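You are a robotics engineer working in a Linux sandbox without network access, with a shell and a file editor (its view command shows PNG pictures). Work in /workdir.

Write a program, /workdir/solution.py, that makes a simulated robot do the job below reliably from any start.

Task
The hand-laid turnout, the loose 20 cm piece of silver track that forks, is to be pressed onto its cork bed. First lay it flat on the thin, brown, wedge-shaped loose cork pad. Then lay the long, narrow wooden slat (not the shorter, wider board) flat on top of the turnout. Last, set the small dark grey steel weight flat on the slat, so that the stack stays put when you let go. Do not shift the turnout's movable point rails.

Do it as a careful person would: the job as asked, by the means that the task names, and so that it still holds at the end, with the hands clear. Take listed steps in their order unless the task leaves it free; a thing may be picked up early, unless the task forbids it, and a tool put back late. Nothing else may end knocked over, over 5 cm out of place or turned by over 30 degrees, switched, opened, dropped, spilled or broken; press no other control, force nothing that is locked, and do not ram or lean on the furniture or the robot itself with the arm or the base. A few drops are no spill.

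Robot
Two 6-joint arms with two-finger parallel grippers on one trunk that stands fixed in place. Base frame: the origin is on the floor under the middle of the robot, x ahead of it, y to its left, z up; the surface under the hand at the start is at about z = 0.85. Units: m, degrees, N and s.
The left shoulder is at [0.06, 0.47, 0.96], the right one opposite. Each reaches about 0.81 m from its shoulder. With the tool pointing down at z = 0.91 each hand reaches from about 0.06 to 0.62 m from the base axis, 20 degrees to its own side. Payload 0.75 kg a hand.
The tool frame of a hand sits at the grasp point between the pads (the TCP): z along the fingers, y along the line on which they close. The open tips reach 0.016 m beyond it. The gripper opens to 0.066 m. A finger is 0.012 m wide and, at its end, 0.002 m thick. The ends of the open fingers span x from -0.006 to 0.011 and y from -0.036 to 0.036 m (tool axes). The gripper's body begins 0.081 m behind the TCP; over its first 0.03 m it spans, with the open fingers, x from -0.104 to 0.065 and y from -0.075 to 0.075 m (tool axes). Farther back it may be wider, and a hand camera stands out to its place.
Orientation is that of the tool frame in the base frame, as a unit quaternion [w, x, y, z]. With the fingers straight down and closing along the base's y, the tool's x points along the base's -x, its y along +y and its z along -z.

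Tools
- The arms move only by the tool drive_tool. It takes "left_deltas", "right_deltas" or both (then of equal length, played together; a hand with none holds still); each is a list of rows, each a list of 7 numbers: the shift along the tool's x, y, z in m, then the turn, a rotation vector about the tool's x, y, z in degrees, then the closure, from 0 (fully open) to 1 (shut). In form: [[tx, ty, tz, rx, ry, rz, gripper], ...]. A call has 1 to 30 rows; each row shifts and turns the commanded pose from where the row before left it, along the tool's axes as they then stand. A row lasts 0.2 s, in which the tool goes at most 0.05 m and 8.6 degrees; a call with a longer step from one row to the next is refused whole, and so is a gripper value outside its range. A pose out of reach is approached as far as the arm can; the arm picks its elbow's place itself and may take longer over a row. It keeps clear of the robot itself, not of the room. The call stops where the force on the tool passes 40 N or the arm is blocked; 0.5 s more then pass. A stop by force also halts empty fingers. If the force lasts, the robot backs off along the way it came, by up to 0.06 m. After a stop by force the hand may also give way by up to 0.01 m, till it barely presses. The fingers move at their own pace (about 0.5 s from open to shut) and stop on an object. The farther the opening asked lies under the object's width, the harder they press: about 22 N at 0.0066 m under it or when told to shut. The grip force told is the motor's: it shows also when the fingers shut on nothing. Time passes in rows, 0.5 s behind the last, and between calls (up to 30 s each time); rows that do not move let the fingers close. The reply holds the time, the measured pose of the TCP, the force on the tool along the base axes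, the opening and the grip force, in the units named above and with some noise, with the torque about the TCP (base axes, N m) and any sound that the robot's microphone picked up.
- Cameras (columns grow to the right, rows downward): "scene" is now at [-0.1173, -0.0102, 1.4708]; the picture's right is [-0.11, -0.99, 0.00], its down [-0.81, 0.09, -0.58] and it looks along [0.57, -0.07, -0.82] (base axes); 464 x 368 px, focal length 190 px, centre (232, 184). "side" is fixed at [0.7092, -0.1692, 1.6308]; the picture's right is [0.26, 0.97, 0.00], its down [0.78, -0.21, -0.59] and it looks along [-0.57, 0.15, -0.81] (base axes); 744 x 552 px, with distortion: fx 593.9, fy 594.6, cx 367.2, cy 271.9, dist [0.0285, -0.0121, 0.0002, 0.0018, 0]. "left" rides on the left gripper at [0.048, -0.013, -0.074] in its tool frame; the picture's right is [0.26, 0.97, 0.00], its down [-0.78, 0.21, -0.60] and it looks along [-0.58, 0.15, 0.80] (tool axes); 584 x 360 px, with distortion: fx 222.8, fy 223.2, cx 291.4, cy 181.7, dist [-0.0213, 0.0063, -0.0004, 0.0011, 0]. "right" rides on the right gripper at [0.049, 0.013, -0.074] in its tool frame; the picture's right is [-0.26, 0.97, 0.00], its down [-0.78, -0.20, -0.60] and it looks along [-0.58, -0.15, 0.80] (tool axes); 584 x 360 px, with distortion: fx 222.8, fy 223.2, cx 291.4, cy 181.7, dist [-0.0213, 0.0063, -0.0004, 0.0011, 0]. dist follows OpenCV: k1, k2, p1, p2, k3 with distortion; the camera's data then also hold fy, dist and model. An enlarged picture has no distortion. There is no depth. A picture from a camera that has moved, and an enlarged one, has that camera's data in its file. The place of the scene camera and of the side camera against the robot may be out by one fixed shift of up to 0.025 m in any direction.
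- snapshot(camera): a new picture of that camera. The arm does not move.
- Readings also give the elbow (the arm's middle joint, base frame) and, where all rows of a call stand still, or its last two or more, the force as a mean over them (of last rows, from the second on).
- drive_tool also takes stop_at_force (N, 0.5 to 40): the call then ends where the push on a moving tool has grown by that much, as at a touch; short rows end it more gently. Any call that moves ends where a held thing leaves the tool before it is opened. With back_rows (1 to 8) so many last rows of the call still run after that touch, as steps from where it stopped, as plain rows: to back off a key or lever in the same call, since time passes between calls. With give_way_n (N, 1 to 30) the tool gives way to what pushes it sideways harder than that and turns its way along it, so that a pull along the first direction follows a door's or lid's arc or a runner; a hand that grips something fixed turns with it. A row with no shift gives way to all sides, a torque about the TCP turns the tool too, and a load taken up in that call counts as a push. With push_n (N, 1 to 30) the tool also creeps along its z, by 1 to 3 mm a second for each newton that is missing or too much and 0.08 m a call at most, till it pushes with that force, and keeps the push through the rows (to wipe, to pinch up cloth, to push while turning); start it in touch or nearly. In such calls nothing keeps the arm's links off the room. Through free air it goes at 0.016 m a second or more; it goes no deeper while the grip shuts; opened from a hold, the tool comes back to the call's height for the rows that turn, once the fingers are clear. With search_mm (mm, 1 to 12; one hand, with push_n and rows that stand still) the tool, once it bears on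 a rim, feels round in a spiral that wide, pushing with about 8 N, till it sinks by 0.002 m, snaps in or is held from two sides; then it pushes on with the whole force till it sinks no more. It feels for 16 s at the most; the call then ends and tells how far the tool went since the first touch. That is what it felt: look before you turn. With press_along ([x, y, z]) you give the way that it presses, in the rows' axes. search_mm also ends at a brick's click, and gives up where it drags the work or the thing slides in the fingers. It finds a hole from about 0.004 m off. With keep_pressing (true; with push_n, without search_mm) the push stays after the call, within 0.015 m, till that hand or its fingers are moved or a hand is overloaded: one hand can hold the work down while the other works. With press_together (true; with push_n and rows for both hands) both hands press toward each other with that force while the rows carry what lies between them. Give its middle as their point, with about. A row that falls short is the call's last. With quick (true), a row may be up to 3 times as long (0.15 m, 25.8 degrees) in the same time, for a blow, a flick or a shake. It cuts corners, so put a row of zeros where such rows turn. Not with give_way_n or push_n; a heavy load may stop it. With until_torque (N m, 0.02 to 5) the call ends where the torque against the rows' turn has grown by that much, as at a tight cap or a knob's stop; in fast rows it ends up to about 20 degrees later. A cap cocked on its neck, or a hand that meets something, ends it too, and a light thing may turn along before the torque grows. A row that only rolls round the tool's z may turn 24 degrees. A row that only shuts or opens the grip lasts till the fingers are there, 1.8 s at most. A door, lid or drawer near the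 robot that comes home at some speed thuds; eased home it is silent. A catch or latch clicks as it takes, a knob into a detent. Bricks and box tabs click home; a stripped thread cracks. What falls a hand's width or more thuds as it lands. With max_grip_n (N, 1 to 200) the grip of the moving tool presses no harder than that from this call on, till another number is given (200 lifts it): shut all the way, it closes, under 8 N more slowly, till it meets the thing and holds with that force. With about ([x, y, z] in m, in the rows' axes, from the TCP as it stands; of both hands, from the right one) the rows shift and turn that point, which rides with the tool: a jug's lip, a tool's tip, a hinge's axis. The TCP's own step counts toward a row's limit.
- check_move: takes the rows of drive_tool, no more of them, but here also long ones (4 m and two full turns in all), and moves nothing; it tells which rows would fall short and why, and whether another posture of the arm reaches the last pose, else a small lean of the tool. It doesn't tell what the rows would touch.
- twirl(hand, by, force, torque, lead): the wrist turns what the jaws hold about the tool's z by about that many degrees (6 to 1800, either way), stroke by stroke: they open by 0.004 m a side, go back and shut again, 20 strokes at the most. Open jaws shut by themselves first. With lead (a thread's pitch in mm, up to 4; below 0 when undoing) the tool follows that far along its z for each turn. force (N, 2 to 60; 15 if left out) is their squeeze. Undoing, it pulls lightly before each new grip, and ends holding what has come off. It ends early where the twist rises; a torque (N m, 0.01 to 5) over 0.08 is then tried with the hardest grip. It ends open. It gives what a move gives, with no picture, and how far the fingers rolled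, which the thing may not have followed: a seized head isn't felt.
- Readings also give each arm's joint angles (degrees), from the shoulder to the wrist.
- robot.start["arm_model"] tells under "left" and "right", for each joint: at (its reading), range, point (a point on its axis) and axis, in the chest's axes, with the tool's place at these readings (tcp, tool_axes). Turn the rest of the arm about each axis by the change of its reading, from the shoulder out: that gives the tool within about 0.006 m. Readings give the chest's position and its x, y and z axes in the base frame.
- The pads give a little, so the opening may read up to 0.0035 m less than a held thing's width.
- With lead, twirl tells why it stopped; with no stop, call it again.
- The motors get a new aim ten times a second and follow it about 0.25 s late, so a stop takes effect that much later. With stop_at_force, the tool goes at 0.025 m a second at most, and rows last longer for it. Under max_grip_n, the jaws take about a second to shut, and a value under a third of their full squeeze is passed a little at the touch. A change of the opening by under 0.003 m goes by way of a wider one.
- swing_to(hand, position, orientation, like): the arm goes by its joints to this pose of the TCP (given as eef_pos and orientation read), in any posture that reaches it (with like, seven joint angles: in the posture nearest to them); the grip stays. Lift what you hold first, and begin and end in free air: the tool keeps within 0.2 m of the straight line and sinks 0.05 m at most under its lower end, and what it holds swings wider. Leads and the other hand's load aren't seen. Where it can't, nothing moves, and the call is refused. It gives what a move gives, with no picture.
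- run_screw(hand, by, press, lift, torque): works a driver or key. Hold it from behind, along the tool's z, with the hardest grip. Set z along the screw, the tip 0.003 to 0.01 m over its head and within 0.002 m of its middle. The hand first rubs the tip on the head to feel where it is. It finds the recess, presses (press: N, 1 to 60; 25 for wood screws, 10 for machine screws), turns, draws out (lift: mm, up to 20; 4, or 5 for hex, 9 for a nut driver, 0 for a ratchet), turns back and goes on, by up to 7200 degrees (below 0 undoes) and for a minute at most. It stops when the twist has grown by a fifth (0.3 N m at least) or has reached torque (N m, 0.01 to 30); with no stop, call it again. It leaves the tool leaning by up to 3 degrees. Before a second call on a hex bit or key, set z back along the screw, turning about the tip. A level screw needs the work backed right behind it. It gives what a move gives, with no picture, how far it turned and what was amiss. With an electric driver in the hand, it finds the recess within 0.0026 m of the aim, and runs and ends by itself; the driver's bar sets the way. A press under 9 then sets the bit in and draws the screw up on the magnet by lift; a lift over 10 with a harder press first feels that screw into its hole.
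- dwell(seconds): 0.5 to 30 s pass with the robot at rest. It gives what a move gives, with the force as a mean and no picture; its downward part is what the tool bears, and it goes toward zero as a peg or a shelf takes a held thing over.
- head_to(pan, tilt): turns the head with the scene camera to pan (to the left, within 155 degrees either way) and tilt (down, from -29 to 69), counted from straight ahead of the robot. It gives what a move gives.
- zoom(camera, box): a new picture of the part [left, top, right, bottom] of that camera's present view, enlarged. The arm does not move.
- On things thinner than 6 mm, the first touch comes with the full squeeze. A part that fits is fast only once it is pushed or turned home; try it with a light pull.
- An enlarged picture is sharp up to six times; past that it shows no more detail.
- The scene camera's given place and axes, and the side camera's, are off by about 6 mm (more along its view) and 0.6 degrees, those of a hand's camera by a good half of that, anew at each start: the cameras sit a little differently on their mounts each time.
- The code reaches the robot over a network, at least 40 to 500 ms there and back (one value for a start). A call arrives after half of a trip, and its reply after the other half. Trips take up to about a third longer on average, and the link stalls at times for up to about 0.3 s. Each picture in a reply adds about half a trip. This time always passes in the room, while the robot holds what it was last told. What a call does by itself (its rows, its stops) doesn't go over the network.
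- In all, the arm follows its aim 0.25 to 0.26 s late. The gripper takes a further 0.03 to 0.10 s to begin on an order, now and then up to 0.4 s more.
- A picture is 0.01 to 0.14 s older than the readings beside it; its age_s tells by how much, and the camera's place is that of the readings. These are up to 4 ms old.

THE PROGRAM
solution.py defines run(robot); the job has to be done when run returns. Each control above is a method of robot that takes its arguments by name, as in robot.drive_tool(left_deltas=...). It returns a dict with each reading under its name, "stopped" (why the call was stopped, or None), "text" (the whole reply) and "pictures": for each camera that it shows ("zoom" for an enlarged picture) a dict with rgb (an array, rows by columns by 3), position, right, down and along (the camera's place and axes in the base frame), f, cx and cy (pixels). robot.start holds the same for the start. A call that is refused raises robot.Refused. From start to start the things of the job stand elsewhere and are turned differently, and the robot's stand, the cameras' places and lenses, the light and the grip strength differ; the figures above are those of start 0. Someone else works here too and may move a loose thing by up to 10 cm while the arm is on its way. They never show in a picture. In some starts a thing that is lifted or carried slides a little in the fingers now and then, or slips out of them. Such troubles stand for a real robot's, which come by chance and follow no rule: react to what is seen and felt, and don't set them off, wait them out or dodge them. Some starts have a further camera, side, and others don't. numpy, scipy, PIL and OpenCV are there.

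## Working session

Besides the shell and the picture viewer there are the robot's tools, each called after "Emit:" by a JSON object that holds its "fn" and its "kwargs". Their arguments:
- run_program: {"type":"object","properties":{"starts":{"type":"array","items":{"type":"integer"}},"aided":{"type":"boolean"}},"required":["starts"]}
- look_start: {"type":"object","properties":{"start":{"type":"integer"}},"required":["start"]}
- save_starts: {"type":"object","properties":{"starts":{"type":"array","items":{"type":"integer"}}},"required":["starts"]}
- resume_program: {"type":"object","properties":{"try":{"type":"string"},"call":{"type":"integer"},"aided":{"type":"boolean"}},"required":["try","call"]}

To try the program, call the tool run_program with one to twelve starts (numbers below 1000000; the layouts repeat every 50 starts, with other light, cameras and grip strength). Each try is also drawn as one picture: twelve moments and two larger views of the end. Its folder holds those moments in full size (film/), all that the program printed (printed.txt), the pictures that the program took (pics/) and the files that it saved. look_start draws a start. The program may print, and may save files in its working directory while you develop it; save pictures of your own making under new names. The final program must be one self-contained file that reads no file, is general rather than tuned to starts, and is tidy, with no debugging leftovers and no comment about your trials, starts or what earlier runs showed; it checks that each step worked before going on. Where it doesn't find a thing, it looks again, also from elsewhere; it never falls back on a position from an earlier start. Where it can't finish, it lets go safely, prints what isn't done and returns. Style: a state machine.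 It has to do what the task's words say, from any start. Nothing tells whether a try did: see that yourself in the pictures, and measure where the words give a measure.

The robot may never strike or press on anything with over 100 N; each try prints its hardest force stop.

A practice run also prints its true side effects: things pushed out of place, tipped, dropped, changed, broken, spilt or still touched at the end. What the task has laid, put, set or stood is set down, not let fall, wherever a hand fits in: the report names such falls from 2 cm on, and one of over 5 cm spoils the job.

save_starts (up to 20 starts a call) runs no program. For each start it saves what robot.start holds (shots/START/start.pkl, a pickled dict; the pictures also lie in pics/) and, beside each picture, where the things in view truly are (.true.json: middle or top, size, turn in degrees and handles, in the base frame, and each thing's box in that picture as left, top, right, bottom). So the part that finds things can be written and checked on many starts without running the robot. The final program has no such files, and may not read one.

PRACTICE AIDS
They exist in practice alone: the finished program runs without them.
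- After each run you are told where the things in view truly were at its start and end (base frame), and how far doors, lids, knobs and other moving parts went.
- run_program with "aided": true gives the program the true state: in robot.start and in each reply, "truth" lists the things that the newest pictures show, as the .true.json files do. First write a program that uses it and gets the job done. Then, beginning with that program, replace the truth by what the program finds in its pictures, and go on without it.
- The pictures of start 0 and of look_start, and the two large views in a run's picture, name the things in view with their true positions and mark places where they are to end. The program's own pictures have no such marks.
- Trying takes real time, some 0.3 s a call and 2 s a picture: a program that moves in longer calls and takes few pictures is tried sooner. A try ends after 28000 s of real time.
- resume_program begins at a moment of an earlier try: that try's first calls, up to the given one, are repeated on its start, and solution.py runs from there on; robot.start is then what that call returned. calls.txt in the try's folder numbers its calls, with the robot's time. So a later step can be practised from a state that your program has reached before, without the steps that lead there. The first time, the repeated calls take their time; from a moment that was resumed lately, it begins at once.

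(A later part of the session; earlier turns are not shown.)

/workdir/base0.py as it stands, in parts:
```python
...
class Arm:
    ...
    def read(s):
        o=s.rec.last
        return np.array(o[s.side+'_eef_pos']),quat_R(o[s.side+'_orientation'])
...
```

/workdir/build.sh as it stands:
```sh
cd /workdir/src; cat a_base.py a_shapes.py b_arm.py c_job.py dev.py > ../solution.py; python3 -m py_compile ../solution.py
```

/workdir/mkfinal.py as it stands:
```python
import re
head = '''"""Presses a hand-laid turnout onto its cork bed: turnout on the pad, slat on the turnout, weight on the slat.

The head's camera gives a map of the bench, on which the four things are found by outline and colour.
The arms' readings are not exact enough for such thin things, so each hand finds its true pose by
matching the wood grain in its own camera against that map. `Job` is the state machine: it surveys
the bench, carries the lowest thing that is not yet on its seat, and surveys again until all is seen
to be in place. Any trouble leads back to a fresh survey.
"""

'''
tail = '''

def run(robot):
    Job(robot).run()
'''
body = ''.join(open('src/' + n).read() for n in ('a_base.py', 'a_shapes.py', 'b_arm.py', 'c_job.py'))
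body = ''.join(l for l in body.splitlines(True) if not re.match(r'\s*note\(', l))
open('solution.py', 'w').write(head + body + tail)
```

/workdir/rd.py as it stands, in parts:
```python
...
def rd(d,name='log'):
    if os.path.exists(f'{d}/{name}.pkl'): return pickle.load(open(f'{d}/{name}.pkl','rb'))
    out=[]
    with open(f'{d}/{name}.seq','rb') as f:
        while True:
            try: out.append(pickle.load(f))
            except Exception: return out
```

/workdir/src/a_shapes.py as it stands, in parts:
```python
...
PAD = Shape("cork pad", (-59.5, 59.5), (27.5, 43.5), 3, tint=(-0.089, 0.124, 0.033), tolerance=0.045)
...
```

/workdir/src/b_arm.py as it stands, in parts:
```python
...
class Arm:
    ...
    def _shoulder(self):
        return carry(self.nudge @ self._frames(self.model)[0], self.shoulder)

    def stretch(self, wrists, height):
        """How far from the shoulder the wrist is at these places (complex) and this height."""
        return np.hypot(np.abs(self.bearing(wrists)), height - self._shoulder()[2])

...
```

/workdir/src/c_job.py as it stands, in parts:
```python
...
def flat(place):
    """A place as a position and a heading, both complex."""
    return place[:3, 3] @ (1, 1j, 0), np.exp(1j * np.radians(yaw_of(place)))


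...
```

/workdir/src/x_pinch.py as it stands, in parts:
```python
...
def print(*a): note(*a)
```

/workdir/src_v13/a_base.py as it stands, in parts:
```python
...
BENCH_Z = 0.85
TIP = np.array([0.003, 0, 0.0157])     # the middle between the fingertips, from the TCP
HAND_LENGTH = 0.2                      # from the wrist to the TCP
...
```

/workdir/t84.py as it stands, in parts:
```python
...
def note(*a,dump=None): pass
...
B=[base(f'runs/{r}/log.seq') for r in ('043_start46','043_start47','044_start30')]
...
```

```bash
cd /workdir && sed -n 56,200p src/b_arm.py
```

```text
    MODEL_SPREAD = np.array([2.0] * 6 + [0.001] * 3 + [0.3] * 3 + [0.015, 0.015, 0.003] + [0.3, 0.3, 0.6])
    LAG = np.array([[-0.15, 0.28, -0.03, -0.1, -0.3, -0.15],       # of a joint that turns up
                    [0.15, 2.45, 0.85, 0.1, 0.22, 0.15]])          # of one that turns down
    DEAD_BAND = np.array([0.08, 0.25, 0.15, 0.2, 0.2, 0.3])        # no joint is reversed for less
    # From shoulder to wrist. The straighter the arm, the sooner its friction reads as a force that stops it.
    EASY_STRETCH, SAFE_STRETCH, FULL_STRETCH = 0.555, 0.586, 0.599

    def __init__(self, robot, side):
        start = robot.start
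        self.robot, self.side = robot, side
        self.chain = Chain(start["arm_model"][side],
                           pose(start["chest position"], np.array(start["chest axes"]).T))
        self.shoulder = self.chain.points[1]
        self.lag, self.drift, self.way = self.LAG, np.zeros((2, 6)), np.zeros(6)
        self.asked_opening, self.easy_stretch = FULL_OPENING, self.EASY_STRETCH
        self.sightings = []
        self.model, self.nudge = np.zeros(18), np.eye(4)
        self._read(start)
        self.aim = self.joints.copy()
        view = View(start["pictures"][side])
        view.pose = inverse(self.reading) @ view.pose
        view.fit_fingers(self.opening)
        self.mount = view.pose

    def _read(self, reply):
        w, x, y, z = reply[self.side + "_orientation"]
        self.reading = pose(reply[self.side + "_eef_pos"], Rotation.from_quat([x, y, z, w]).as_matrix())
        self.joints = self.chain.solve(self.reading, np.array(reply[self.side + "_joint angles"])[Chain.JOINTS])
        self.opening = reply[self.side + "_gripper_width"]
        self.grip_force = reply[self.side + "_grasp_force"]
        self.bears = reply[self.side + "_ft_force"][2] > 15     # more than the joints' friction accounts for

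    # ---- where the hand is

    @staticmethod
    def _frames(model):
        """The map's pose against the robot and the camera's against its drawn place."""
        middle = np.array([0.35, 0, BENCH_Z])
        rotation = turn(model[15:18])
        return pose(middle + model[12:15] - rotation @ middle, rotation), pose(model[6:9], turn(model[9:12]))

    def _predict(self, model, joints):
        outer, inner = self._frames(model)
        return outer @ self.chain.forward(joints + model[:6]) @ inner

    @property
    def hand(self):
        return self.nudge @ self._predict(self.model, self.joints)

    def joints_for(self, hand, near):
        outer, inner = self._frames(self.model)
        target = inverse(self.nudge @ outer) @ hand @ inverse(inner)
        return self.chain.solve(target, near + self.model[:6]) - self.model[:6]

    def learn(self, view, joints):
        """Takes in a registered picture of the hand's camera, made at these joints."""
        hand = view.pose @ inverse(self.mount)
        self.sightings = [sighting for sighting in self.sightings[-11:]
                          if np.abs(sighting[0] - joints).max() > 3] + [(joints, hand)]

        def misfit(scaled):
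            gaps = [gap(self._predict(scaled * self.MODEL_SPREAD, at), seen) for at, seen in self.sightings]
            return np.concatenate([scaled] + [np.append(shift / 0.0005, spin / 0.12) for shift, spin in gaps])

        self.model = least_squares(misfit, self.model / self.MODEL_SPREAD, max_nfev=4).x * self.MODEL_SPREAD
        self.nudge = hand @ inverse(self._predict(self.model, joints))

    def look(self, bench, held=None):
        """A picture of the hand's camera with its true pose. `held` are the corners of a load, in the hand's frame."""
        view = View(self.robot.snapshot(camera=self.side)["pictures"][self.side])
        view.hide_fingers()
        for search in (False, True):
            view.pose = self.hand @ self.mount
            backdrop = view if held is None else view.without(carry(self.hand, held))
            equations = bench.register(backdrop, search)
            if equations and self._credible(backdrop, equations[0]):
                note('   look', *[g * k for g, k in zip(gap(self.hand, backdrop.pose @ inverse(self.mount)), (1e3, 1))], search)
                self.learn(backdrop, self.joints)
                break
            note('   registration failed', search)
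        view.pose = self.hand @ self.mount
        return view

    def _credible(self, view, matrix):
        """Whether to believe a registered view: one that rests on little grain has to agree with the model."""
        vague = np.trace(np.linalg.inv(matrix[:6, :6])[:3, :3]) > 0.00012 ** 2
        return not (vague and self.sightings and np.linalg.norm(gap(self.hand @ self.mount, view.pose)[1]) > 1.2)

    def bearing(self, places):
        """Direction and distance from the shoulder to places on the map, as complex numbers."""
        return places - self._shoulder() @ (1, 1j, 0)

    def _shoulder(self):
        return carry(self.nudge @ self._frames(self.model)[0], self.shoulder)

    def stretch(self, wrists, height):
        """How far from the shoulder the wrist is at these places (complex) and this height."""
        return np.hypot(np.abs(self.bearing(wrists)), height - self._shoulder()[2])

    def within_reach(self, hand):
        """The hand's pose, drawn toward the shoulder as far as it takes to keep the elbow well bent."""
        wrist = carry(hand, (0, 0, -HAND_LENGTH))
        out = self.bearing(wrist @ (1, 1j, 0))
        reach = np.sqrt((self.easy_stretch + 0.023) ** 2 - (wrist[2] - self._shoulder()[2]) ** 2)
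        back = out * min(0, reach / abs(out) - 1)
        return pose((back.real, back.imag, 0)) @ hand

    def leaning(self, hand):
        """The hand's pose, leant about the fingertips toward the shoulder if it is out of reach otherwise."""
        tip = pose(carry(hand, TIP))
        axis = -1j * np.exp(1j * np.angle(self.bearing(tip[:3, 3] @ (1, 1j, 0))))
        for angle in range(13):
            leant = tip @ pose(rotation=turn((angle * axis.real, angle * axis.imag, 0))) @ inverse(tip) @ hand
            wrist = carry(leant, (0, 0, -HAND_LENGTH))
            if self.stretch(wrist @ (1, 1j, 0), wrist[2] + 0.015) < self.SAFE_STRETCH:
                break
        return leant

    # ---- moving

    def _drive(self, aims, **options):
        """Sends one row for each set of commanded joints."""
        rows, last = [], self.chain.forward(self.aim)
        closure = float(np.clip(1 - self.asked_opening / FULL_OPENING, 0, 1))
        for aim in aims:
            goal = self.chain.forward(aim)
            shift, spin = gap(last, goal)
            count = int(max(np.linalg.norm(shift) / 0.048, np.linalg.norm(spin) / 8.4)) + 1
            for step in [between(last, goal, (k + 1) / count) for k in range(count)]:
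                delta = inverse(last) @ step
                rows.append([*map(float, delta[:3, 3]), *map(float, turn_vector(delta[:3, :3])), closure])
                last = step
        for first in range(0, len(rows), 30):
            reply = self.robot.drive_tool(**{self.side + "_deltas": rows[first:first + 30]}, **options)
            self._read(reply)
            if reply["stopped"]:
                self.aim, self.way = self.joints.copy(), np.zeros(6)
                if "force" in reply["stopped"]:
                    self.easy_stretch = max(self.easy_stretch - 0.008, 0.53)
                raise Trouble(f"{self.side} arm: {reply['stopped']}")
        self.aim = aims[-1]

    def _load(self, hand):
        """Each joint's lag against its usual one: the shoulder's grows with the reach."""
```

```bash
cd /workdir && cat > t85.py <<'E'
exec(open('t84.py').read().split('def one')[0])
job=B[0][0]; rng=np.random.default_rng(0); u=rng.uniform; N=20000
tx=rng.choice([.309,.359,.409],N); ty=rng.choice([-.06,-.01,.04],N)
pos=tx+u(-.09,.11,N)+1j*(ty+u(-.22,-.07,N)); head=np.exp(1j*u(0,6.283,N))
best=np.full(N,9.)
for arm in job.arms:
    tip=pos-0.037*head
    best=np.minimum(best,arm.stretch(tip,BENCH_Z+0.025+HAND_LENGTH+TIP[2]))
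print([arm._shoulder() for arm in job.arms],HAND_LENGTH,TIP)
for lim in (.586,.599,.61,.62,.629,.64,.65,.66,.669): print(lim,(best>lim).mean())
p=B[0][1][PAD]; print('46:',job.arms[1].stretch(flat(p)[0]-0.037*flat(p)[1],BENCH_Z+0.025+HAND_LENGTH+TIP[2]))
E
python3 t85.py
```

```text
[array([0.06931603, 0.47057367, 0.96108552]), array([ 0.06137921, -0.48229763,  0.95909681])] 0.2 [0.003  0.     0.0157]
0.586 0.04425
0.599 0.02825
0.61 0.0184
0.62 0.0106
0.629 0.00735
0.64 0.004
0.65 0.00175
0.66 0.00075
0.669 0.00025
46: 0.6000305593389753
```

```bash
cd /workdir && python3 mkfinal.py && python3 -m py_compile solution.py && grep -c "note(" solution.py; grep -n -i "truth\|pickle\|open(" solution.py; awk 'length>120' solution.py | wc -l; wc -l solution.py; cp solution.py final_v14.py; rm -rf src_v14; cp -r src src_v14; python3 -m pyflakes solution.py 2>&1 | head; df -h /workdir | tail -1
```

```text
0
0
1501 solution.py
python3.13: No module named pyflakes
/dev/vda        252G  9.3G   72G  12% /
```

Emit:
{"fn": "run_program", "kwargs": {"starts": [946,947,910,920,924,930,901,917,944,929]}}

```text
start 946: the program ran to its end; ended at 307 s after 215 calls; force stops 0; side effects: none; picture: runs/046_start946/film.png
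truly, at the start (base frame, m): hand-laid turnout middle [0.409, -0.01, 0.851], turned -90.0 degrees; cork turnout pad middle [0.488, -0.095, 0.851], turned 151.0 degrees; wooden slat middle [0.589, 0.053, 0.852], turned 86.0 degrees; steel gluing weight middle [0.447, 0.111, 0.86], turned 25.0 degrees; throw bar middle [0.323, 0.001, 0.851], slid to 0.0 (shut 0.0, open 0.002); point blades middle [0.376, -0.002, 0.852], turned to 0.0 degrees (shut 0.0, open 1.0); basswood tie board middle [0.572, -0.33, 0.851], turned -90.0 degrees; sanding block middle [0.585, 0.325, 0.865], turned -86.0 degrees; tie stub middle [0.635, 0.124, 0.851], turned -40.0 degrees; art brush middle [0.44, -0.485, 0.855], turned -2.0 degrees; glue spreader middle [0.66, 0.13, 0.852], turned -90.0 degrees; needle file middle [0.679, -0.039, 0.851], turned -55.0 degrees; scrap of sandpaper middle [0.67, 0.076, 0.852]; tie stain jar lid middle [0.44, -0.56, 0.895], turned -90.0 degrees; tie stain jar middle [0.44, -0.56, 0.874], turned -90.0 degrees; track cleaning block middle [0.665, 0.33, 0.859], turned -82.0 degrees
truly, at the end (base frame, m): hand-laid turnout middle [0.487, -0.087, 0.854], turned 67.0 degrees; cork turnout pad middle [0.487, -0.098, 0.851], turned 151.0 degrees; wooden slat middle [0.49, -0.093, 0.858], turned -25.0 degrees; steel gluing weight middle [0.491, -0.094, 0.87], turned -25.0 degrees; tie stain jar lid middle [0.44, -0.56, 0.895], turned -90.0 degrees; art brush middle [0.44, -0.485, 0.855], turned -2.0 degrees; tie stain jar middle [0.44, -0.56, 0.874], turned -90.0 degrees; teaspoon middle [0.34, -0.6, 0.857], turned -85.0 degrees; basswood tie board middle [0.572, -0.33, 0.851], turned -90.0 degrees; sanding block middle [0.585, 0.325, 0.865], turned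 -86.0 degrees; paper cup middle [0.44, -0.69, 0.906], turned -90.0 degrees; tumbler middle [0.54, -0.6, 0.896], turned -90.0 degrees; pencil middle [0.565, 0.55, 0.854], turned -87.0 degrees; point blades middle [0.514, -0.107, 0.855], turned to 0.0 degrees (shut 0.0, open 1.0)
truly, parts that move: throw bar slides from 0 (shut) to 2 (open) mm: 0 at the start, 0 to 0.1 on the way, 0.1 at the end; point blades turns from 0 (shut) to 1 (open) degrees: 0 at the start, 0 to 0 on the way, 0 at the end; nippers handle turns from 0 (shut) to 56 (open) degrees: -0 at the start, -0 to -0 on the way, -0 at the end
Done: turnout on the cork pad, slat on the turnout, weight on the slat.

start 947: the program ran to its end; ended at 314 s after 189 calls; force stops 0; side effects: none; picture: runs/046_start947/film.png
truly, at the start (base frame, m): hand-laid turnout middle [0.409, -0.06, 0.851], turned -90.0 degrees; cork turnout pad middle [0.326, -0.173, 0.851], turned 105.0 degrees; wooden slat middle [0.583, 0.044, 0.852], turned 101.0 degrees; steel gluing weight middle [0.449, 0.047, 0.86], turned 175.0 degrees; throw bar middle [0.323, -0.049, 0.851], slid to 0.0 (shut 0.0, open 0.002); point blades middle [0.376, -0.052, 0.852], turned to 0.0 degrees (shut 0.0, open 1.0); tie stub middle [0.635, 0.074, 0.851], turned -40.0 degrees; basswood tie board middle [0.572, -0.38, 0.851], turned -90.0 degrees; sanding block middle [0.585, 0.275, 0.865], turned -86.0 degrees; glue spreader middle [0.66, 0.08, 0.852], turned -90.0 degrees; scrap of sandpaper middle [0.67, 0.026, 0.852]; dried glue flake middle [0.676, -0.116, 0.85], turned -90.0 degrees; needle file middle [0.679, -0.089, 0.851], turned -55.0 degrees
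truly, at the end (base frame, m): hand-laid turnout middle [0.334, -0.169, 0.854], turned 22.0 degrees; cork turnout pad middle [0.326, -0.173, 0.851], turned 105.0 degrees; wooden slat middle [0.329, -0.172, 0.858], turned 108.0 degrees; steel gluing weight middle [0.328, -0.172, 0.87], turned 108.0 degrees; point blades middle [0.339, -0.202, 0.855], turned to 0.0 degrees (shut 0.0, open 1.0); art brush middle [0.44, -0.535, 0.855], turned -2.0 degrees; tie stain jar lid middle [0.44, -0.61, 0.895], turned -90.0 degrees; tie stain jar middle [0.44, -0.61, 0.874], turned -90.0 degrees; basswood tie board middle [0.572, -0.38, 0.851], turned -90.0 degrees; teaspoon middle [0.34, -0.65, 0.857], turned -85.0 degrees; sanding block middle [0.585, 0.275, 0.865], turned -86.0 degrees; pencil middle [0.565, 0.5, 0.854], turned -87.0 degrees
truly, parts that move: throw bar slides from 0 (shut) to 2 (open) mm: 0 at the start, 0 to 0 on the way, 0 at the end; point blades turns from 0 (shut) to 1 (open) degrees: 0 at the start, 0 to 0 on the way, 0 at the end; nippers handle turns from 0 (shut) to 56 (open) degrees: -0 at the start, -0 to -0 on the way, -0 at the end
approach: the turnout is not where it was
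Done: turnout on the cork pad, slat on the turnout, weight on the slat.

start 910: the program ran to its end; ended at 307 s after 227 calls; force stops 0; side effects: none; picture: runs/046_start910/film.png
truly, at the start (base frame, m): hand-laid turnout middle [0.359, 0.04, 0.851], turned -90.0 degrees; cork turnout pad middle [0.455, -0.035, 0.851], turned -16.0 degrees; wooden slat middle [0.435, 0.172, 0.852], turned 4.0 degrees; steel gluing weight middle [0.36, 0.259, 0.86], turned 65.0 degrees; throw bar middle [0.273, 0.051, 0.851], slid to 0.0 (shut 0.0, open 0.002); point blades middle [0.326, 0.048, 0.852], turned to 0.0 degrees (shut 0.0, open 1.0); basswood tie board middle [0.522, -0.28, 0.851], turned -90.0 degrees; sanding block middle [0.535, 0.375, 0.865], turned -86.0 degrees; needle file middle [0.629, 0.011, 0.851], turned -55.0 degrees; tie stub middle [0.585, 0.174, 0.851], turned -40.0 degrees; glue spreader middle [0.61, 0.18, 0.852], turned -90.0 degrees; scrap of sandpaper middle [0.62, 0.126, 0.852]; art brush middle [0.39, -0.435, 0.855], turned -2.0 degrees
truly, at the end (base frame, m): hand-laid turnout middle [0.454, -0.046, 0.854], turned -99.0 degrees; cork turnout pad middle [0.455, -0.035, 0.851], turned -16.0 degrees; wooden slat middle [0.454, -0.039, 0.858], turned -12.0 degrees; steel gluing weight middle [0.454, -0.04, 0.87], turned -13.0 degrees; tie stain jar lid middle [0.39, -0.51, 0.895], turned -90.0 degrees; art brush middle [0.39, -0.435, 0.855], turned -2.0 degrees; tie stain jar middle [0.39, -0.51, 0.874], turned -90.0 degrees; teaspoon middle [0.29, -0.55, 0.857], turned -85.0 degrees; sanding block middle [0.535, 0.375, 0.865], turned -86.0 degrees; paper cup middle [0.39, -0.64, 0.906], turned -90.0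 degrees; tumbler middle [0.49, -0.55, 0.896], turned -90.0 degrees; basswood tie board middle [0.522, -0.28, 0.851], turned -90.0 degrees; sponge middle [0.59, -0.48, 0.866]; pencil middle [0.515, 0.6, 0.854], turned -87.0 degrees; track cleaning block middle [0.615, 0.38, 0.859], turned -82.0 degrees; spool of solder middle [0.598, 0.48, 0.866], turned -90.0 degrees
truly, parts that move: throw bar slides from 0 (shut) to 2 (open) mm: 0 at the start, 0 to 0 on the way, 0 at the end; point blades turns from 0 (shut) to 1 (open) degrees: 0 at the start, 0 to 0 on the way, 0 at the end; nippers handle turns from 0 (shut) to 56 (open) degrees: -0 at the start, -0 to -0 on the way, -0 at the end
transport: right arm: stopped in row 9 (right hand): the held thing left the tool; the commanded pose is now the measured one
Done: turnout on the cork pad, slat on the turnout, weight on the slat.

start 920: the program ran to its end; ended at 262 s after 171 calls; force stops 0; side effects: none; picture: runs/046_start920/film.png
truly, at the start (base frame, m): hand-laid turnout middle [0.359, -0.01, 0.851], turned -90.0 degrees; cork turnout pad middle [0.436, -0.187, 0.851], turned -50.0 degrees; wooden slat middle [0.499, 0.039, 0.852], turned 96.0 degrees; steel gluing weight middle [0.42, 0.088, 0.86], turned -108.0 degrees; throw bar middle [0.273, 0.001, 0.851], slid to 0.0 (shut 0.0, open 0.002); point blades middle [0.326, -0.002, 0.852], turned to 0.0 degrees (shut 0.0, open 1.0); basswood tie board middle [0.522, -0.33, 0.851], turned -90.0 degrees; art brush middle [0.39, -0.485, 0.855], turned -2.0 degrees; sanding block middle [0.535, 0.325, 0.865], turned -86.0 degrees; dried glue flake middle [0.626, -0.066, 0.85], turned -90.0 degrees; glue spreader middle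 [0.61, 0.13, 0.852], turned -90.0 degrees; needle file middle [0.629, -0.039, 0.851], turned -55.0 degrees; scrap of sandpaper middle [0.62, 0.076, 0.852]; tie stain jar lid middle [0.39, -0.56, 0.895], turned -90.0 degrees
truly, at the end (base frame, m): hand-laid turnout middle [0.427, -0.196, 0.854], turned -134.0 degrees; cork turnout pad middle [0.436, -0.187, 0.851], turned -50.0 degrees; wooden slat middle [0.432, -0.188, 0.858], turned 132.0 degrees; steel gluing weight middle [0.431, -0.189, 0.87], turned 133.0 degrees; tie stain jar lid middle [0.39, -0.56, 0.895], turned -90.0 degrees; art brush middle [0.39, -0.485, 0.855], turned -2.0 degrees; tie stain jar middle [0.39, -0.56, 0.874], turned -90.0 degrees; point blades middle [0.409, -0.167, 0.855], turned to 0.0 degrees (shut 0.0, open 1.0); teaspoon middle [0.29, -0.6, 0.857], turned -85.0 degrees; basswood tie board middle [0.522, -0.33, 0.851], turned -90.0 degrees; sanding block middle [0.535, 0.325, 0.865], turned -86.0 degrees; tumbler middle [0.49, -0.6, 0.896], turned -90.0 degrees; paper cup middle [0.39, -0.69, 0.906], turned -90.0 degrees; pencil middle [0.515, 0.55, 0.854], turned -87.0 degrees; offcut of ties middle [0.565, 0.51, 0.851], turned -75.0 degrees; spool of solder middle [0.598, 0.43, 0.866], turned -90.0 degrees
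truly, parts that move: throw bar slides from 0 (shut) to 2 (open) mm: 0 at the start, 0 to 0 on the way, 0 at the end; point blades turns from 0 (shut) to 1 (open) degrees: 0 at the start, 0 to 0 on the way, 0 at the end; nippers handle turns from 0 (shut) to 56 (open) degrees: -0 at the start, -0 to -0 on the way, -0 at the end
approach: the slat is not where it was
Done: turnout on the cork pad, slat on the turnout, weight on the slat.

start 924: the program ran to its end; ended at 279 s after 176 calls; force stops 0; side effects: none; picture: runs/046_start924/film.png
truly, at the start (base frame, m): hand-laid turnout middle [0.409, -0.01, 0.851], turned -90.0 degrees; cork turnout pad middle [0.454, -0.171, 0.851], turned -161.0 degrees; wooden slat middle [0.562, 0.112, 0.852], turned 108.0 degrees; steel gluing weight middle [0.468, 0.203, 0.86], turned 68.0 degrees; throw bar middle [0.323, 0.002, 0.851], slid to 0.0 (shut 0.0, open 0.002); sanding block middle [0.585, 0.325, 0.865], turned -86.0 degrees; point blades middle [0.376, -0.002, 0.852], turned to 0.0 degrees (shut 0.0, open 1.0); track cleaning block middle [0.665, 0.33, 0.859], turned -82.0 degrees; glue spreader middle [0.66, 0.13, 0.852], turned -90.0 degrees; scrap of sandpaper middle [0.67, 0.076, 0.852]; spool of solder middle [0.648, 0.43, 0.866], turned -90.0 degrees; offcut of ties middle [0.615, 0.51, 0.851], turned -75.0 degrees; pencil middle [0.565, 0.55, 0.854], turned -87.0 degrees; nippers handle middle [0.774, 0.17, 0.857], turned to -0.0 degrees (shut 0.0, open 56.0); needle file middle [0.679, -0.038, 0.851], turned -55.0 degrees; offcut of ties middle [0.63, 0.545, 0.851], turned -35.0 degrees
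truly, at the end (base frame, m): hand-laid turnout middle [0.448, -0.161, 0.854], turned 115.0 degrees; cork turnout pad middle [0.454, -0.171, 0.851], turned -161.0 degrees; wooden slat middle [0.452, -0.167, 0.858], turned 23.0 degrees; steel gluing weight middle [0.453, -0.167, 0.87], turned 23.0 degrees; tie stain jar lid middle [0.44, -0.56, 0.895], turned -90.0 degrees; art brush middle [0.44, -0.485, 0.855], turned -2.0 degrees; tie stain jar middle [0.44, -0.56, 0.874], turned -90.0 degrees; teaspoon middle [0.34, -0.6, 0.857], turned -85.0 degrees; point blades middle [0.482, -0.154, 0.855], turned to 0.0 degrees (shut 0.0, open 1.0); basswood tie board middle [0.572, -0.33, 0.851], turned -90.0 degrees; sanding block middle [0.585, 0.325, 0.865], turned -86.0 degrees; paper cup middle [0.44, -0.69, 0.906], turned -90.0 degrees; tumbler middle [0.54, -0.6, 0.896], turned -90.0 degrees; pencil middle [0.565, 0.55, 0.854], turned -87.0 degrees
truly, parts that move: throw bar slides from 0 (shut) to 2 (open) mm: 0 at the start, 0 to 0 on the way, 0 at the end; point blades turns from 0 (shut) to 1 (open) degrees: 0 at the start, 0 to 0 on the way, 0 at the end; nippers handle turns from 0 (shut) to 56 (open) degrees: -0 at the start, -0 to -0 on the way, -0 at the end
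approach: the weight is not where it was
Done: turnout on the cork pad, slat on the turnout, weight on the slat.

start 930: the program ran to its end; ended at 255 s after 189 calls; force stops 0; side effects: none; picture: runs/046_start930/film.png
truly, at the start (base frame, m): hand-laid turnout middle [0.409, 0.04, 0.851], turned -90.0 degrees; cork turnout pad middle [0.464, -0.109, 0.851], turned 96.0 degrees; wooden slat middle [0.532, 0.135, 0.852], turned 22.0 degrees; steel gluing weight middle [0.408, 0.226, 0.86], turned -71.0 degrees; throw bar middle [0.323, 0.052, 0.851], slid to 0.0 (shut 0.0, open 0.002); point blades middle [0.376, 0.048, 0.852], turned to 0.0 degrees (shut 0.0, open 1.0); basswood tie board middle [0.572, -0.28, 0.851], turned -90.0 degrees; art brush middle [0.44, -0.435, 0.855], turned -2.0 degrees; dried glue flake middle [0.676, -0.016, 0.85], turned -90.0 degrees; sanding block middle [0.585, 0.375, 0.865], turned -86.0 degrees; needle file middle [0.679, 0.012, 0.851], turned -55.0 degrees; glue spreader middle [0.66, 0.18, 0.852], turned -90.0 degrees; scrap of sandpaper middle [0.67, 0.126, 0.852]; tie stain jar lid middle [0.44, -0.51, 0.895], turned -90.0 degrees; tie stain jar middle [0.44, -0.51, 0.874], turned -90.0 degrees
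truly, at the end (base frame, m): hand-laid turnout middle [0.473, -0.105, 0.854], turned 13.0 degrees; cork turnout pad middle [0.464, -0.109, 0.851], turned 96.0 degrees; wooden slat middle [0.467, -0.109, 0.858], turned -80.0 degrees; steel gluing weight middle [0.465, -0.109, 0.87], turned -79.0 degrees; tie stain jar lid middle [0.44, -0.51, 0.895], turned -90.0 degrees; art brush middle [0.44, -0.435, 0.855], turned -2.0 degrees; tie stain jar middle [0.44, -0.51, 0.874], turned -90.0 degrees; teaspoon middle [0.34, -0.55, 0.857], turned -85.0 degrees; throw bar middle [0.481, -0.191, 0.854], slid to 0.0001 (shut 0.0, open 0.002); paper cup middle [0.44, -0.64, 0.906], turned -90.0 degrees; point blades middle [0.472, -0.139, 0.855], turned to 0.1 degrees (shut 0.0, open 1.0); sanding block middle [0.585, 0.375, 0.865], turned -86.0 degrees; tumbler middle [0.54, -0.55, 0.896], turned -90.0 degrees; basswood tie board middle [0.572, -0.28, 0.851], turned -90.0 degrees
truly, parts that move: throw bar slides from 0 (shut) to 2 (open) mm: 0 at the start, 0 to 0.1 on the way, 0.1 at the end; point blades turns from 0 (shut) to 1 (open) degrees: 0 at the start, 0 to 0.1 on the way, 0.1 at the end; nippers handle turns from 0 (shut) to 56 (open) degrees: -0 at the start, -0 to -0 on the way, -0 at the end
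Done: turnout on the cork pad, slat on the turnout, weight on the slat.

start 901: the program ran to its end; ended at 320 s after 202 calls; force stops 0; side effects: none; picture: runs/046_start901/film.png
truly, at the start (base frame, m): hand-laid turnout middle [0.359, -0.01, 0.851], turned -90.0 degrees; cork turnout pad middle [0.454, -0.094, 0.851], turned 156.0 degrees; wooden slat middle [0.422, 0.186, 0.852], turned -27.0 degrees; steel gluing weight middle [0.441, 0.077, 0.86], turned 9.0 degrees; point blades middle [0.326, -0.002, 0.852], turned to 0.0 degrees (shut 0.0, open 1.0); throw bar middle [0.273, 0.001, 0.851], slid to 0.0 (shut 0.0, open 0.002); basswood tie board middle [0.522, -0.33, 0.851], turned -90.0 degrees; dried glue flake middle [0.626, -0.066, 0.85], turned -90.0 degrees; needle file middle [0.629, -0.039, 0.851], turned -55.0 degrees; sanding block middle [0.535, 0.325, 0.865], turned -86.0 degrees; art brush middle [0.39, -0.485, 0.855], turned -2.0 degrees; scrap of sandpaper middle [0.62, 0.076, 0.852]; tie stub middle [0.585, 0.124, 0.851], turned -40.0 degrees; glue spreader middle [0.61, 0.13, 0.852], turned -90.0 degrees; track cleaning block middle [0.615, 0.33, 0.859], turned -82.0 degrees; black plastic chip middle [0.727, -0.048, 0.851], turned -90.0 degrees
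truly, at the end (base frame, m): hand-laid turnout middle [0.451, -0.082, 0.854], turned 73.0 degrees; cork turnout pad middle [0.454, -0.094, 0.851], turned 156.0 degrees; wooden slat middle [0.448, -0.089, 0.858], turned 159.0 degrees; steel gluing weight middle [0.447, -0.089, 0.87], turned -20.0 degrees; tie stain jar lid middle [0.39, -0.56, 0.895], turned -90.0 degrees; art brush middle [0.39, -0.485, 0.855], turned -2.0 degrees; tie stain jar middle [0.39, -0.56, 0.874], turned -90.0 degrees; teaspoon middle [0.29, -0.6, 0.857], turned -85.0 degrees; basswood tie board middle [0.522, -0.33, 0.851], turned -90.0 degrees; sanding block middle [0.535, 0.325, 0.865], turned -86.0 degrees; tumbler middle [0.49, -0.6, 0.896], turned -90.0 degrees; paper cup middle [0.39, -0.69, 0.906], turned -90.0 degrees; pencil middle [0.515, 0.55, 0.854], turned -87.0 degrees; offcut of ties middle [0.565, 0.51, 0.851], turned -75.0 degrees; spool of solder middle [0.598, 0.43, 0.866], turned -90.0 degrees; point blades middle [0.48, -0.1, 0.855], turned to 0.0 degrees (shut 0.0, open 1.0)
truly, parts that move: point blades turns from 0 (shut) to 1 (open) degrees: 0 at the start, 0 to 0 on the way, 0 at the end; throw bar slides from 0 (shut) to 2 (open) mm: 0 at the start, 0 to 0 on the way, 0 at the end; nippers handle turns from 0 (shut) to 56 (open) degrees: -0 at the start, -0 to -0 on the way, -0 at the end
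approach: the slat is not where it was
transport: right arm: stopped in row 8 (right hand): the held thing left the tool; the commanded pose is now the measured one
Done: turnout on the cork pad, slat on the turnout, weight on the slat.

start 917: the program ran to its end; ended at 226 s after 141 calls; force stops 0; side effects: none; picture: runs/046_start917/film.png
truly, at the start (base frame, m): hand-laid turnout middle [0.359, -0.06, 0.851], turned -90.0 degrees; cork turnout pad middle [0.466, -0.208, 0.851], turned -73.0 degrees; wooden slat middle [0.401, 0.143, 0.852], turned -117.0 degrees; steel gluing weight middle [0.391, -0.013, 0.86], turned -6.0 degrees; point blades middle [0.326, -0.052, 0.852], turned to 0.0 degrees (shut 0.0, open 1.0); tie stub middle [0.585, 0.074, 0.851], turned -40.0 degrees; basswood tie board middle [0.522, -0.38, 0.851], turned -90.0 degrees; dried glue flake middle [0.626, -0.116, 0.85], turned -90.0 degrees; glue spreader middle [0.61, 0.08, 0.852], turned -90.0 degrees; sanding block middle [0.535, 0.275, 0.865], turned -86.0 degrees; needle file middle [0.629, -0.089, 0.851], turned -55.0 degrees; scrap of sandpaper middle [0.62, 0.026, 0.852]; track cleaning block middle [0.615, 0.28, 0.859], turned -82.0 degrees; art brush middle [0.39, -0.535, 0.855], turned -2.0 degrees; black plastic chip middle [0.727, -0.098, 0.851], turned -90.0 degrees; white styrene chip middle [0.712, -0.053, 0.851], turned -90.0 degrees
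truly, at the end (base frame, m): hand-laid turnout middle [0.456, -0.214, 0.854], turned -155.0 degrees; cork turnout pad middle [0.466, -0.208, 0.851], turned -73.0 degrees; wooden slat middle [0.462, -0.21, 0.858], turned -69.0 degrees; steel gluing weight middle [0.461, -0.211, 0.87], turned -68.0 degrees; art brush middle [0.39, -0.535, 0.855], turned -2.0 degrees; tie stain jar lid middle [0.39, -0.61, 0.895], turned -90.0 degrees; tie stain jar middle [0.39, -0.61, 0.874], turned -90.0 degrees; basswood tie board middle [0.522, -0.38, 0.851], turned -90.0 degrees; point blades middle [0.45, -0.18, 0.855], turned to 0.0 degrees (shut 0.0, open 1.0); sanding block middle [0.535, 0.275, 0.865], turned -86.0 degrees; throw bar middle [0.431, -0.132, 0.854], slid to 0.0 (shut 0.0, open 0.002); pencil middle [0.515, 0.5, 0.854], turned -87.0 degrees; teaspoon middle [0.29, -0.65, 0.857], turned -85.0 degrees; offcut of ties middle [0.565, 0.46, 0.851], turned -75.0 degrees; spool of solder middle [0.598, 0.38, 0.866], turned -90.0 degrees; tumbler middle [0.49, -0.65, 0.896], turned -90.0 degrees
truly, parts that move: point blades turns from 0 (shut) to 1 (open) degrees: 0 at the start, 0 to 0 on the way, 0 at the end; throw bar slides from 0 (shut) to 2 (open) mm: 0 at the start, 0 to 0 on the way, 0 at the end; nippers handle turns from 0 (shut) to 56 (open) degrees: -0 at the start, -0 to -0 on the way, -0 at the end
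Done: turnout on the cork pad, slat on the turnout, weight on the slat.

start 944: the program ran to its end; ended at 249 s after 147 calls; force stops 0; side effects: none; picture: runs/046_start944/film.png
truly, at the start (base frame, m): hand-laid turnout middle [0.359, -0.06, 0.851], turned -90.0 degrees; cork turnout pad middle [0.465, -0.156, 0.851], turned -127.0 degrees; wooden slat middle [0.427, 0.079, 0.852], turned 85.0 degrees; steel gluing weight middle [0.283, 0.069, 0.86], turned -74.0 degrees; point blades middle [0.326, -0.052, 0.852], turned to 0.0 degrees (shut 0.0, open 1.0); basswood tie board middle [0.522, -0.38, 0.851], turned -90.0 degrees; tie stub middle [0.585, 0.074, 0.851], turned -40.0 degrees; dried glue flake middle [0.626, -0.116, 0.85], turned -90.0 degrees; sanding block middle [0.535, 0.275, 0.865], turned -86.0 degrees; needle file middle [0.629, -0.088, 0.851], turned -55.0 degrees; glue spreader middle [0.61, 0.08, 0.852], turned -90.0 degrees; scrap of sandpaper middle [0.62, 0.026, 0.852]; art brush middle [0.39, -0.535, 0.855], turned -2.0 degrees; track cleaning block middle [0.615, 0.28, 0.859], turned -82.0 degrees; black plastic chip middle [0.727, -0.098, 0.851], turned -90.0 degrees; tie stain jar lid middle [0.39, -0.61, 0.895], turned -90.0 degrees
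truly, at the end (base frame, m): hand-laid turnout middle [0.455, -0.152, 0.854], turned 150.0 degrees; cork turnout pad middle [0.465, -0.156, 0.851], turned -127.0 degrees; wooden slat middle [0.46, -0.156, 0.858], turned 57.0 degrees; steel gluing weight middle [0.462, -0.154, 0.87], turned -123.0 degrees; art brush middle [0.39, -0.535, 0.855], turned -2.0 degrees; tie stain jar lid middle [0.39, -0.61, 0.895], turned -90.0 degrees; tie stain jar middle [0.39, -0.61, 0.874], turned -90.0 degrees; basswood tie board middle [0.522, -0.38, 0.851], turned -90.0 degrees; sanding block middle [0.535, 0.275, 0.865], turned -86.0 degrees; pencil middle [0.515, 0.5, 0.854], turned -87.0 degrees; teaspoon middle [0.29, -0.65, 0.857], turned -85.0 degrees; point blades middle [0.479, -0.128, 0.855], turned to 0.0 degrees (shut 0.0, open 1.0); spool of solder middle [0.598, 0.38, 0.866], turned -90.0 degrees; tumbler middle [0.49, -0.65, 0.896], turned -90.0 degrees; paper cup middle [0.39, -0.74, 0.906], turned -90.0 degrees; track cleaning block middle [0.615, 0.28, 0.859], turned -82.0 degrees
truly, parts that move: point blades turns from 0 (shut) to 1 (open) degrees: 0 at the start, 0 to 0 on the way, 0 at the end; throw bar slides from 0 (shut) to 2 (open) mm: 0 at the start, 0 to 0 on the way, 0 at the end; nippers handle turns from 0 (shut) to 56 (open) degrees: -0 at the start, -0 to -0 on the way, -0 at the end
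Done: turnout on the cork pad, slat on the turnout, weight on the slat.

start 929: the program ran to its end; ended at 191 s after 149 calls; force stops 0; side effects: none; picture: runs/046_start929/film.png
truly, at the start (base frame, m): hand-laid turnout middle [0.309, -0.06, 0.851], turned -90.0 degrees; cork turnout pad middle [0.241, -0.129, 0.851], turned -14.0 degrees; wooden slat middle [0.442, 0.059, 0.852], turned 57.0 degrees; steel gluing weight middle [0.333, 0.057, 0.86], turned -40.0 degrees; basswood tie board middle [0.472, -0.38, 0.851], turned -90.0 degrees; point blades middle [0.276, -0.052, 0.852], turned to 0.0 degrees (shut 0.0, open 1.0); throw bar middle [0.223, -0.048, 0.851], slid to 0.0 (shut 0.0, open 0.002); dried glue flake middle [0.576, -0.116, 0.85], turned -90.0 degrees; needle file middle [0.579, -0.088, 0.851], turned -55.0 degrees; art brush middle [0.34, -0.535, 0.855], turned -2.0 degrees; sanding block middle [0.485, 0.275, 0.865], turned -86.0 degrees; glue spreader middle [0.56, 0.08, 0.852], turned -90.0 degrees; scrap of sandpaper middle [0.57, 0.026, 0.852]; black plastic chip middle [0.677, -0.098, 0.851], turned -90.0 degrees; tie stain jar lid middle [0.34, -0.61, 0.895], turned -90.0 degrees; tie stain jar middle [0.34, -0.61, 0.874], turned -90.0 degrees
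truly, at the end (base frame, m): hand-laid turnout middle [0.239, -0.139, 0.854], turned -97.0 degrees; cork turnout pad middle [0.241, -0.127, 0.851], turned -14.0 degrees; wooden slat middle [0.24, -0.132, 0.858], turned -12.0 degrees; steel gluing weight middle [0.241, -0.131, 0.87], turned -12.0 degrees; art brush middle [0.34, -0.535, 0.855], turned -2.0 degrees; tie stain jar lid middle [0.34, -0.61, 0.895], turned -90.0 degrees; basswood tie board middle [0.472, -0.38, 0.851], turned -90.0 degrees; sanding block middle [0.485, 0.275, 0.865], turned -86.0 degrees; tie stain jar middle [0.34, -0.61, 0.874], turned -90.0 degrees; point blades middle [0.207, -0.127, 0.855], turned to 0.0 degrees (shut 0.0, open 1.0); pencil middle [0.465, 0.5, 0.854], turned -87.0 degrees; throw bar middle [0.156, -0.118, 0.854], slid to 0.0 (shut 0.0, open 0.002); spool of solder middle [0.548, 0.38, 0.866], turned -90.0 degrees; teaspoon middle [0.24, -0.65, 0.857], turned -85.0 degrees; tumbler middle [0.44, -0.65, 0.896], turned -90.0 degrees; track cleaning block middle [0.565, 0.28, 0.859], turned -82.0 degrees
truly, parts that move: point blades turns from 0 (shut) to 1 (open) degrees: 0 at the start, 0 to 0 on the way, 0 at the end; throw bar slides from 0 (shut) to 2 (open) mm: 0 at the start, 0 to 0 on the way, 0 at the end; nippers handle turns from 0 (shut) to 56 (open) degrees: -0 at the start, -0 to -0 on the way, -0 at the end
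approach: the slat is not where it was
Done: turnout on the cork pad, slat on the turnout, weight on the slat.
```

View /workdir/runs/046_start946/film.png

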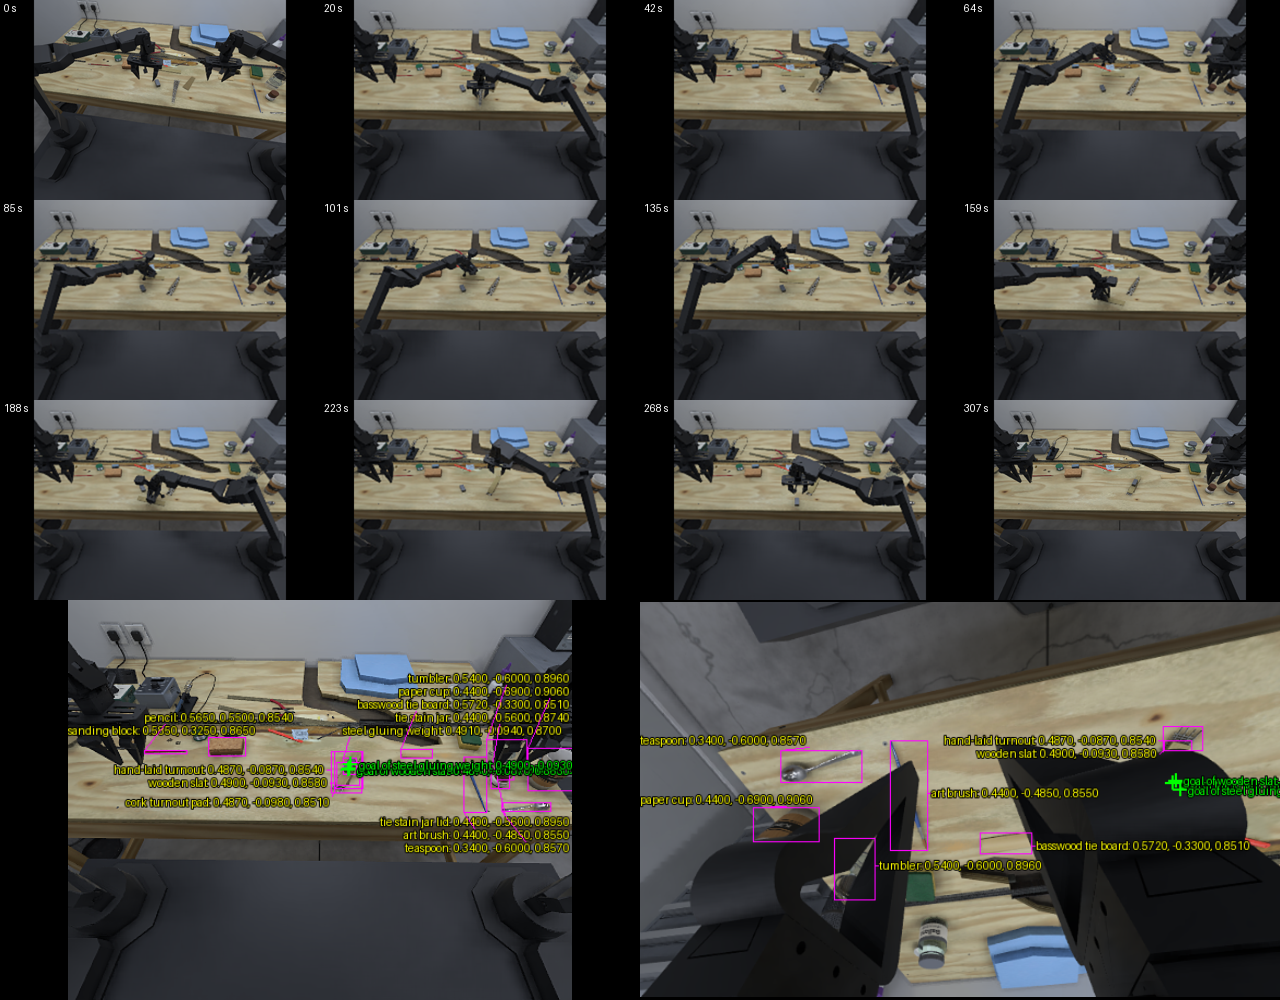

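```bash
cd /workdir && sh build.sh && python3 - <<'E'
from rd import rd
L=rd('runs/044_start30')
for n,k,o in L[:1]:
    for t in o['truth']:
        if t['name'] in('point blades','throw bar','hand-laid turnout'): print(t)
E
sed -n 200,327p src/b_arm.py
```

```text
{'name': 'hand-laid turnout', 'centre': [0.409, 0.04, 0.851], 'size': [0.037, 0.003, 0.202], 'yaw': -90.0, 'tilt': 90, 'foot_top_z': [0.85, 0.853]}
{'name': 'throw bar', 'centre': [0.323, 0.052, 0.851], 'handles': [[0.323, 0.062, 0.851]], 'moves': 'slides', 'axis': [0.0, 1.0, 0.0], 'now': 0.0, 'shut_open': [0.0, 0.002]}
{'name': 'point blades', 'centre': [0.376, 0.048, 0.852], 'moves': 'turns', 'axis': [0.0, 0.0, -1.0], 'pivot': [0.41, 0.047, 0.852], 'now': 0.0, 'shut_open': [0.0, 1.0]}
        """Each joint's lag against its usual one: the shoulder's grows with the reach."""
        return np.array([1, np.linalg.norm((hand[:3, 3] - self.shoulder)[:2]) / 0.5, 1, 1, 1, 1])

    def _follow(self, hands, free):
        """Leads the hand through the poses, a row each. In free air it also learns the lags."""
        joints, aim, aims, start = self.joints, self.aim, [], self.hand[:3, 3]
        for hand in hands:
            goal = self.joints_for(hand, joints)
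            moving = ((goal - joints) * self.way > 0) | (np.abs(goal - joints) > self.DEAD_BAND)
            self.way = np.where(moving, np.sign(goal - joints), self.way)
            lags = self._load(hand) * self.lag + np.exp(-np.linalg.norm(hand[:3, 3] - start) / 0.02) * self.drift
            aim = np.where(moving, goal - np.where(self.way > 0, *lags), aim)
            joints = np.where(moving, goal, joints)
            aims.append(aim)
        self._drive(aims + aims[-1:])
        if free:
            extra = np.clip(self.joints - self.aim - self._load(self.hand) * self.lag, -0.6, 0.6)
            extra *= [self.way > 0, self.way < 0]
            self.lag, self.drift = self.lag + 0.12 * extra, 0.7 * extra

    def twist(self, hand):
        """How far the hand is turned against the line of the arm; the wrist cannot pass half a turn."""
        return wrap(yaw_of(hand @ FINGERS_DOWN) - np.angle(self.bearing(hand[:3, 3] @ (1, 1j, 0)), deg=True))

    def swing(self, start, goal):
        """The hand's turn about the vertical between two poses, the way round that the wrist allows."""
        twist = self.twist(goal) - self.twist(start)
        return twist + wrap(yaw_of(goal @ FINGERS_DOWN) - yaw_of(start @ FINGERS_DOWN) - twist)

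    def route(self, *goals, step=0.025):
        """The hand's poses on straight ways from one goal to the next."""
        hands = [self.hand]
        for goal in goals:
            start = hands[-1]
            swing = self.swing(start, goal)
            unturned = pose(goal[:3, 3], turn((0, 0, -swing)) @ goal[:3, :3])
            shift, lean = gap(start, unturned)
            count = int(max(np.linalg.norm(shift) / step, np.linalg.norm(lean) / 4, abs(swing) / 7)) + 1
            for share in np.arange(1, count + 1) / count:
                hand = between(start, unturned, share)
                hands.append(pose(hand[:3, 3], turn((0, 0, share * swing)) @ hand[:3, :3]))
        return hands

    def move(self, *goals, step=0.025, free=True):
        self._follow(self.route(*goals, step=step)[1:], free)

    def height_over(self, goal):
        return self.hand[2, 3] - goal[2, 3]

    def settle(self, goal, height):
        """Corrects the hand until it stands over the goal at about this height, or bears on something."""
        for _ in range(6):
            shift, spin = gap(self.hand, goal)
            now = self.height_over(goal)
            note('   settle', shift * 1e3, spin)
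            aligned = np.hypot(*shift[:2]) < 0.0013 and np.abs(spin).max() < 0.7
            if self.bears or aligned and -0.003 < now - height < 0.0015:
                return
            self.move(raised(goal, now - 0.0003 if -0.002 < now - height < 0 else height), step=0.003)
        if np.hypot(*gap(self.hand, goal)[0][:2]) > 0.004:
            raise Trouble(f"the {self.side} hand does not get to its goal")

    def _sink(self, goal, depth):
        """Lowers the hand toward the goal and past it, yielding the height asked for after each small step."""
        height = self.height_over(goal)
        while height > -depth:
            height = min(height, self.height_over(goal)) - np.clip(height / 3, 0.001, 0.004)
            self.move(raised(goal, height), step=0.002, free=height > 0.003)
            note('   down %.1f' % (height * 1e3), gap(goal, self.hand)[0] * 1e3, gap(goal, self.hand)[1])
            yield height

    def lower(self, goal):
        """Lowers the hand until it is at the goal, bears on something, or stalls though asked to go past it."""
        for height in self._sink(goal, 0.003):
            if self.height_over(goal) < 0.0007 or self.bears or height < min(self.height_over(goal) - 0.003, 0):
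                return

    def rest(self, share=1.0):
        """Takes a share of the lead out of the joints' commands, so that the hand creeps or presses less."""
        neutral = self.joints - self._load(self.hand) * self.lag.mean(0)
        self._drive([self.aim + share * (neutral - self.aim)])
        self.way = np.zeros(6)

    def touch(self, goal, opening):
        """Lowers the hand until it stalls or the fingertips rub, which shows as force in a short closing stroke."""
        self.asked_opening = opening + 0.0035
        for height in self._sink(goal, 0.008):
            if self.height_over(goal) > height + 0.008:
                raise Trouble(f"the {self.side} fingers have come down on something")
            if min(height, self.height_over(goal)) < 0.002:
                self.set_opening(opening)
                note('   rub %.1f %.1f' % (self.grip_force, 1e3 * (self.opening - opening)))
                if self.grip_force > 0.9 or height < min(self.height_over(goal) - 0.0036, -0.002):
                    return
                self.asked_opening = opening + 0.0035
        raise Trouble(f"the {self.side} hand finds nothing to land on")

    def upright(self, x, y, z):
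        """The hand pointing down, with y counted toward the arm's own side."""
        return pose((x, y if self.side == "left" else -y, z)) @ FINGERS_DOWN

    def park(self):
        """Swings the hand out of the head's view, by its joints."""
        target = self.upright(0.26, 0.37, 1.12)
        x, y, z, w = Rotation.from_matrix(target[:3, :3]).as_quat()
        like = np.insert(self.chain.solve(target, self.chain.rest), 2, 0)
        self._read(self.robot.swing_to(hand=self.side, position=[float(v) for v in target[:3, 3]],
                                       orientation=[float(v) for v in (w, x, y, z)],
                                       like=[float(v) for v in like]))
        self.aim, self.way = self.chain.solve(target, self.joints), np.zeros(6)

    def set_opening(self, opening, limit=200):
        self.asked_opening = opening
        self._drive([self.aim], max_grip_n=limit)

    def pinch(self, width):
        """Closes slowly, so as not to jolt the thing, and squeezes once it is there. Tells whether it is."""
        for limit in (7, 7, 7, 7, 7, 11, 16):
            self.set_opening(width - 0.005, limit)
            note('   pinch', limit, '%.1f %.1f' % (self.opening * 1e3, self.grip_force))
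            if self.opening < width + 0.001:
                break
            if self.grip_force > 3:     # the fingertips stick on the bench
                self.rest(0.12)
        if abs(self.opening - width) < 0.003:
            self.set_opening(0)
            note('   squeeze %.1f %.1f' % (self.opening * 1e3, self.grip_force))
        return abs(self.opening - width) < 0.003
```

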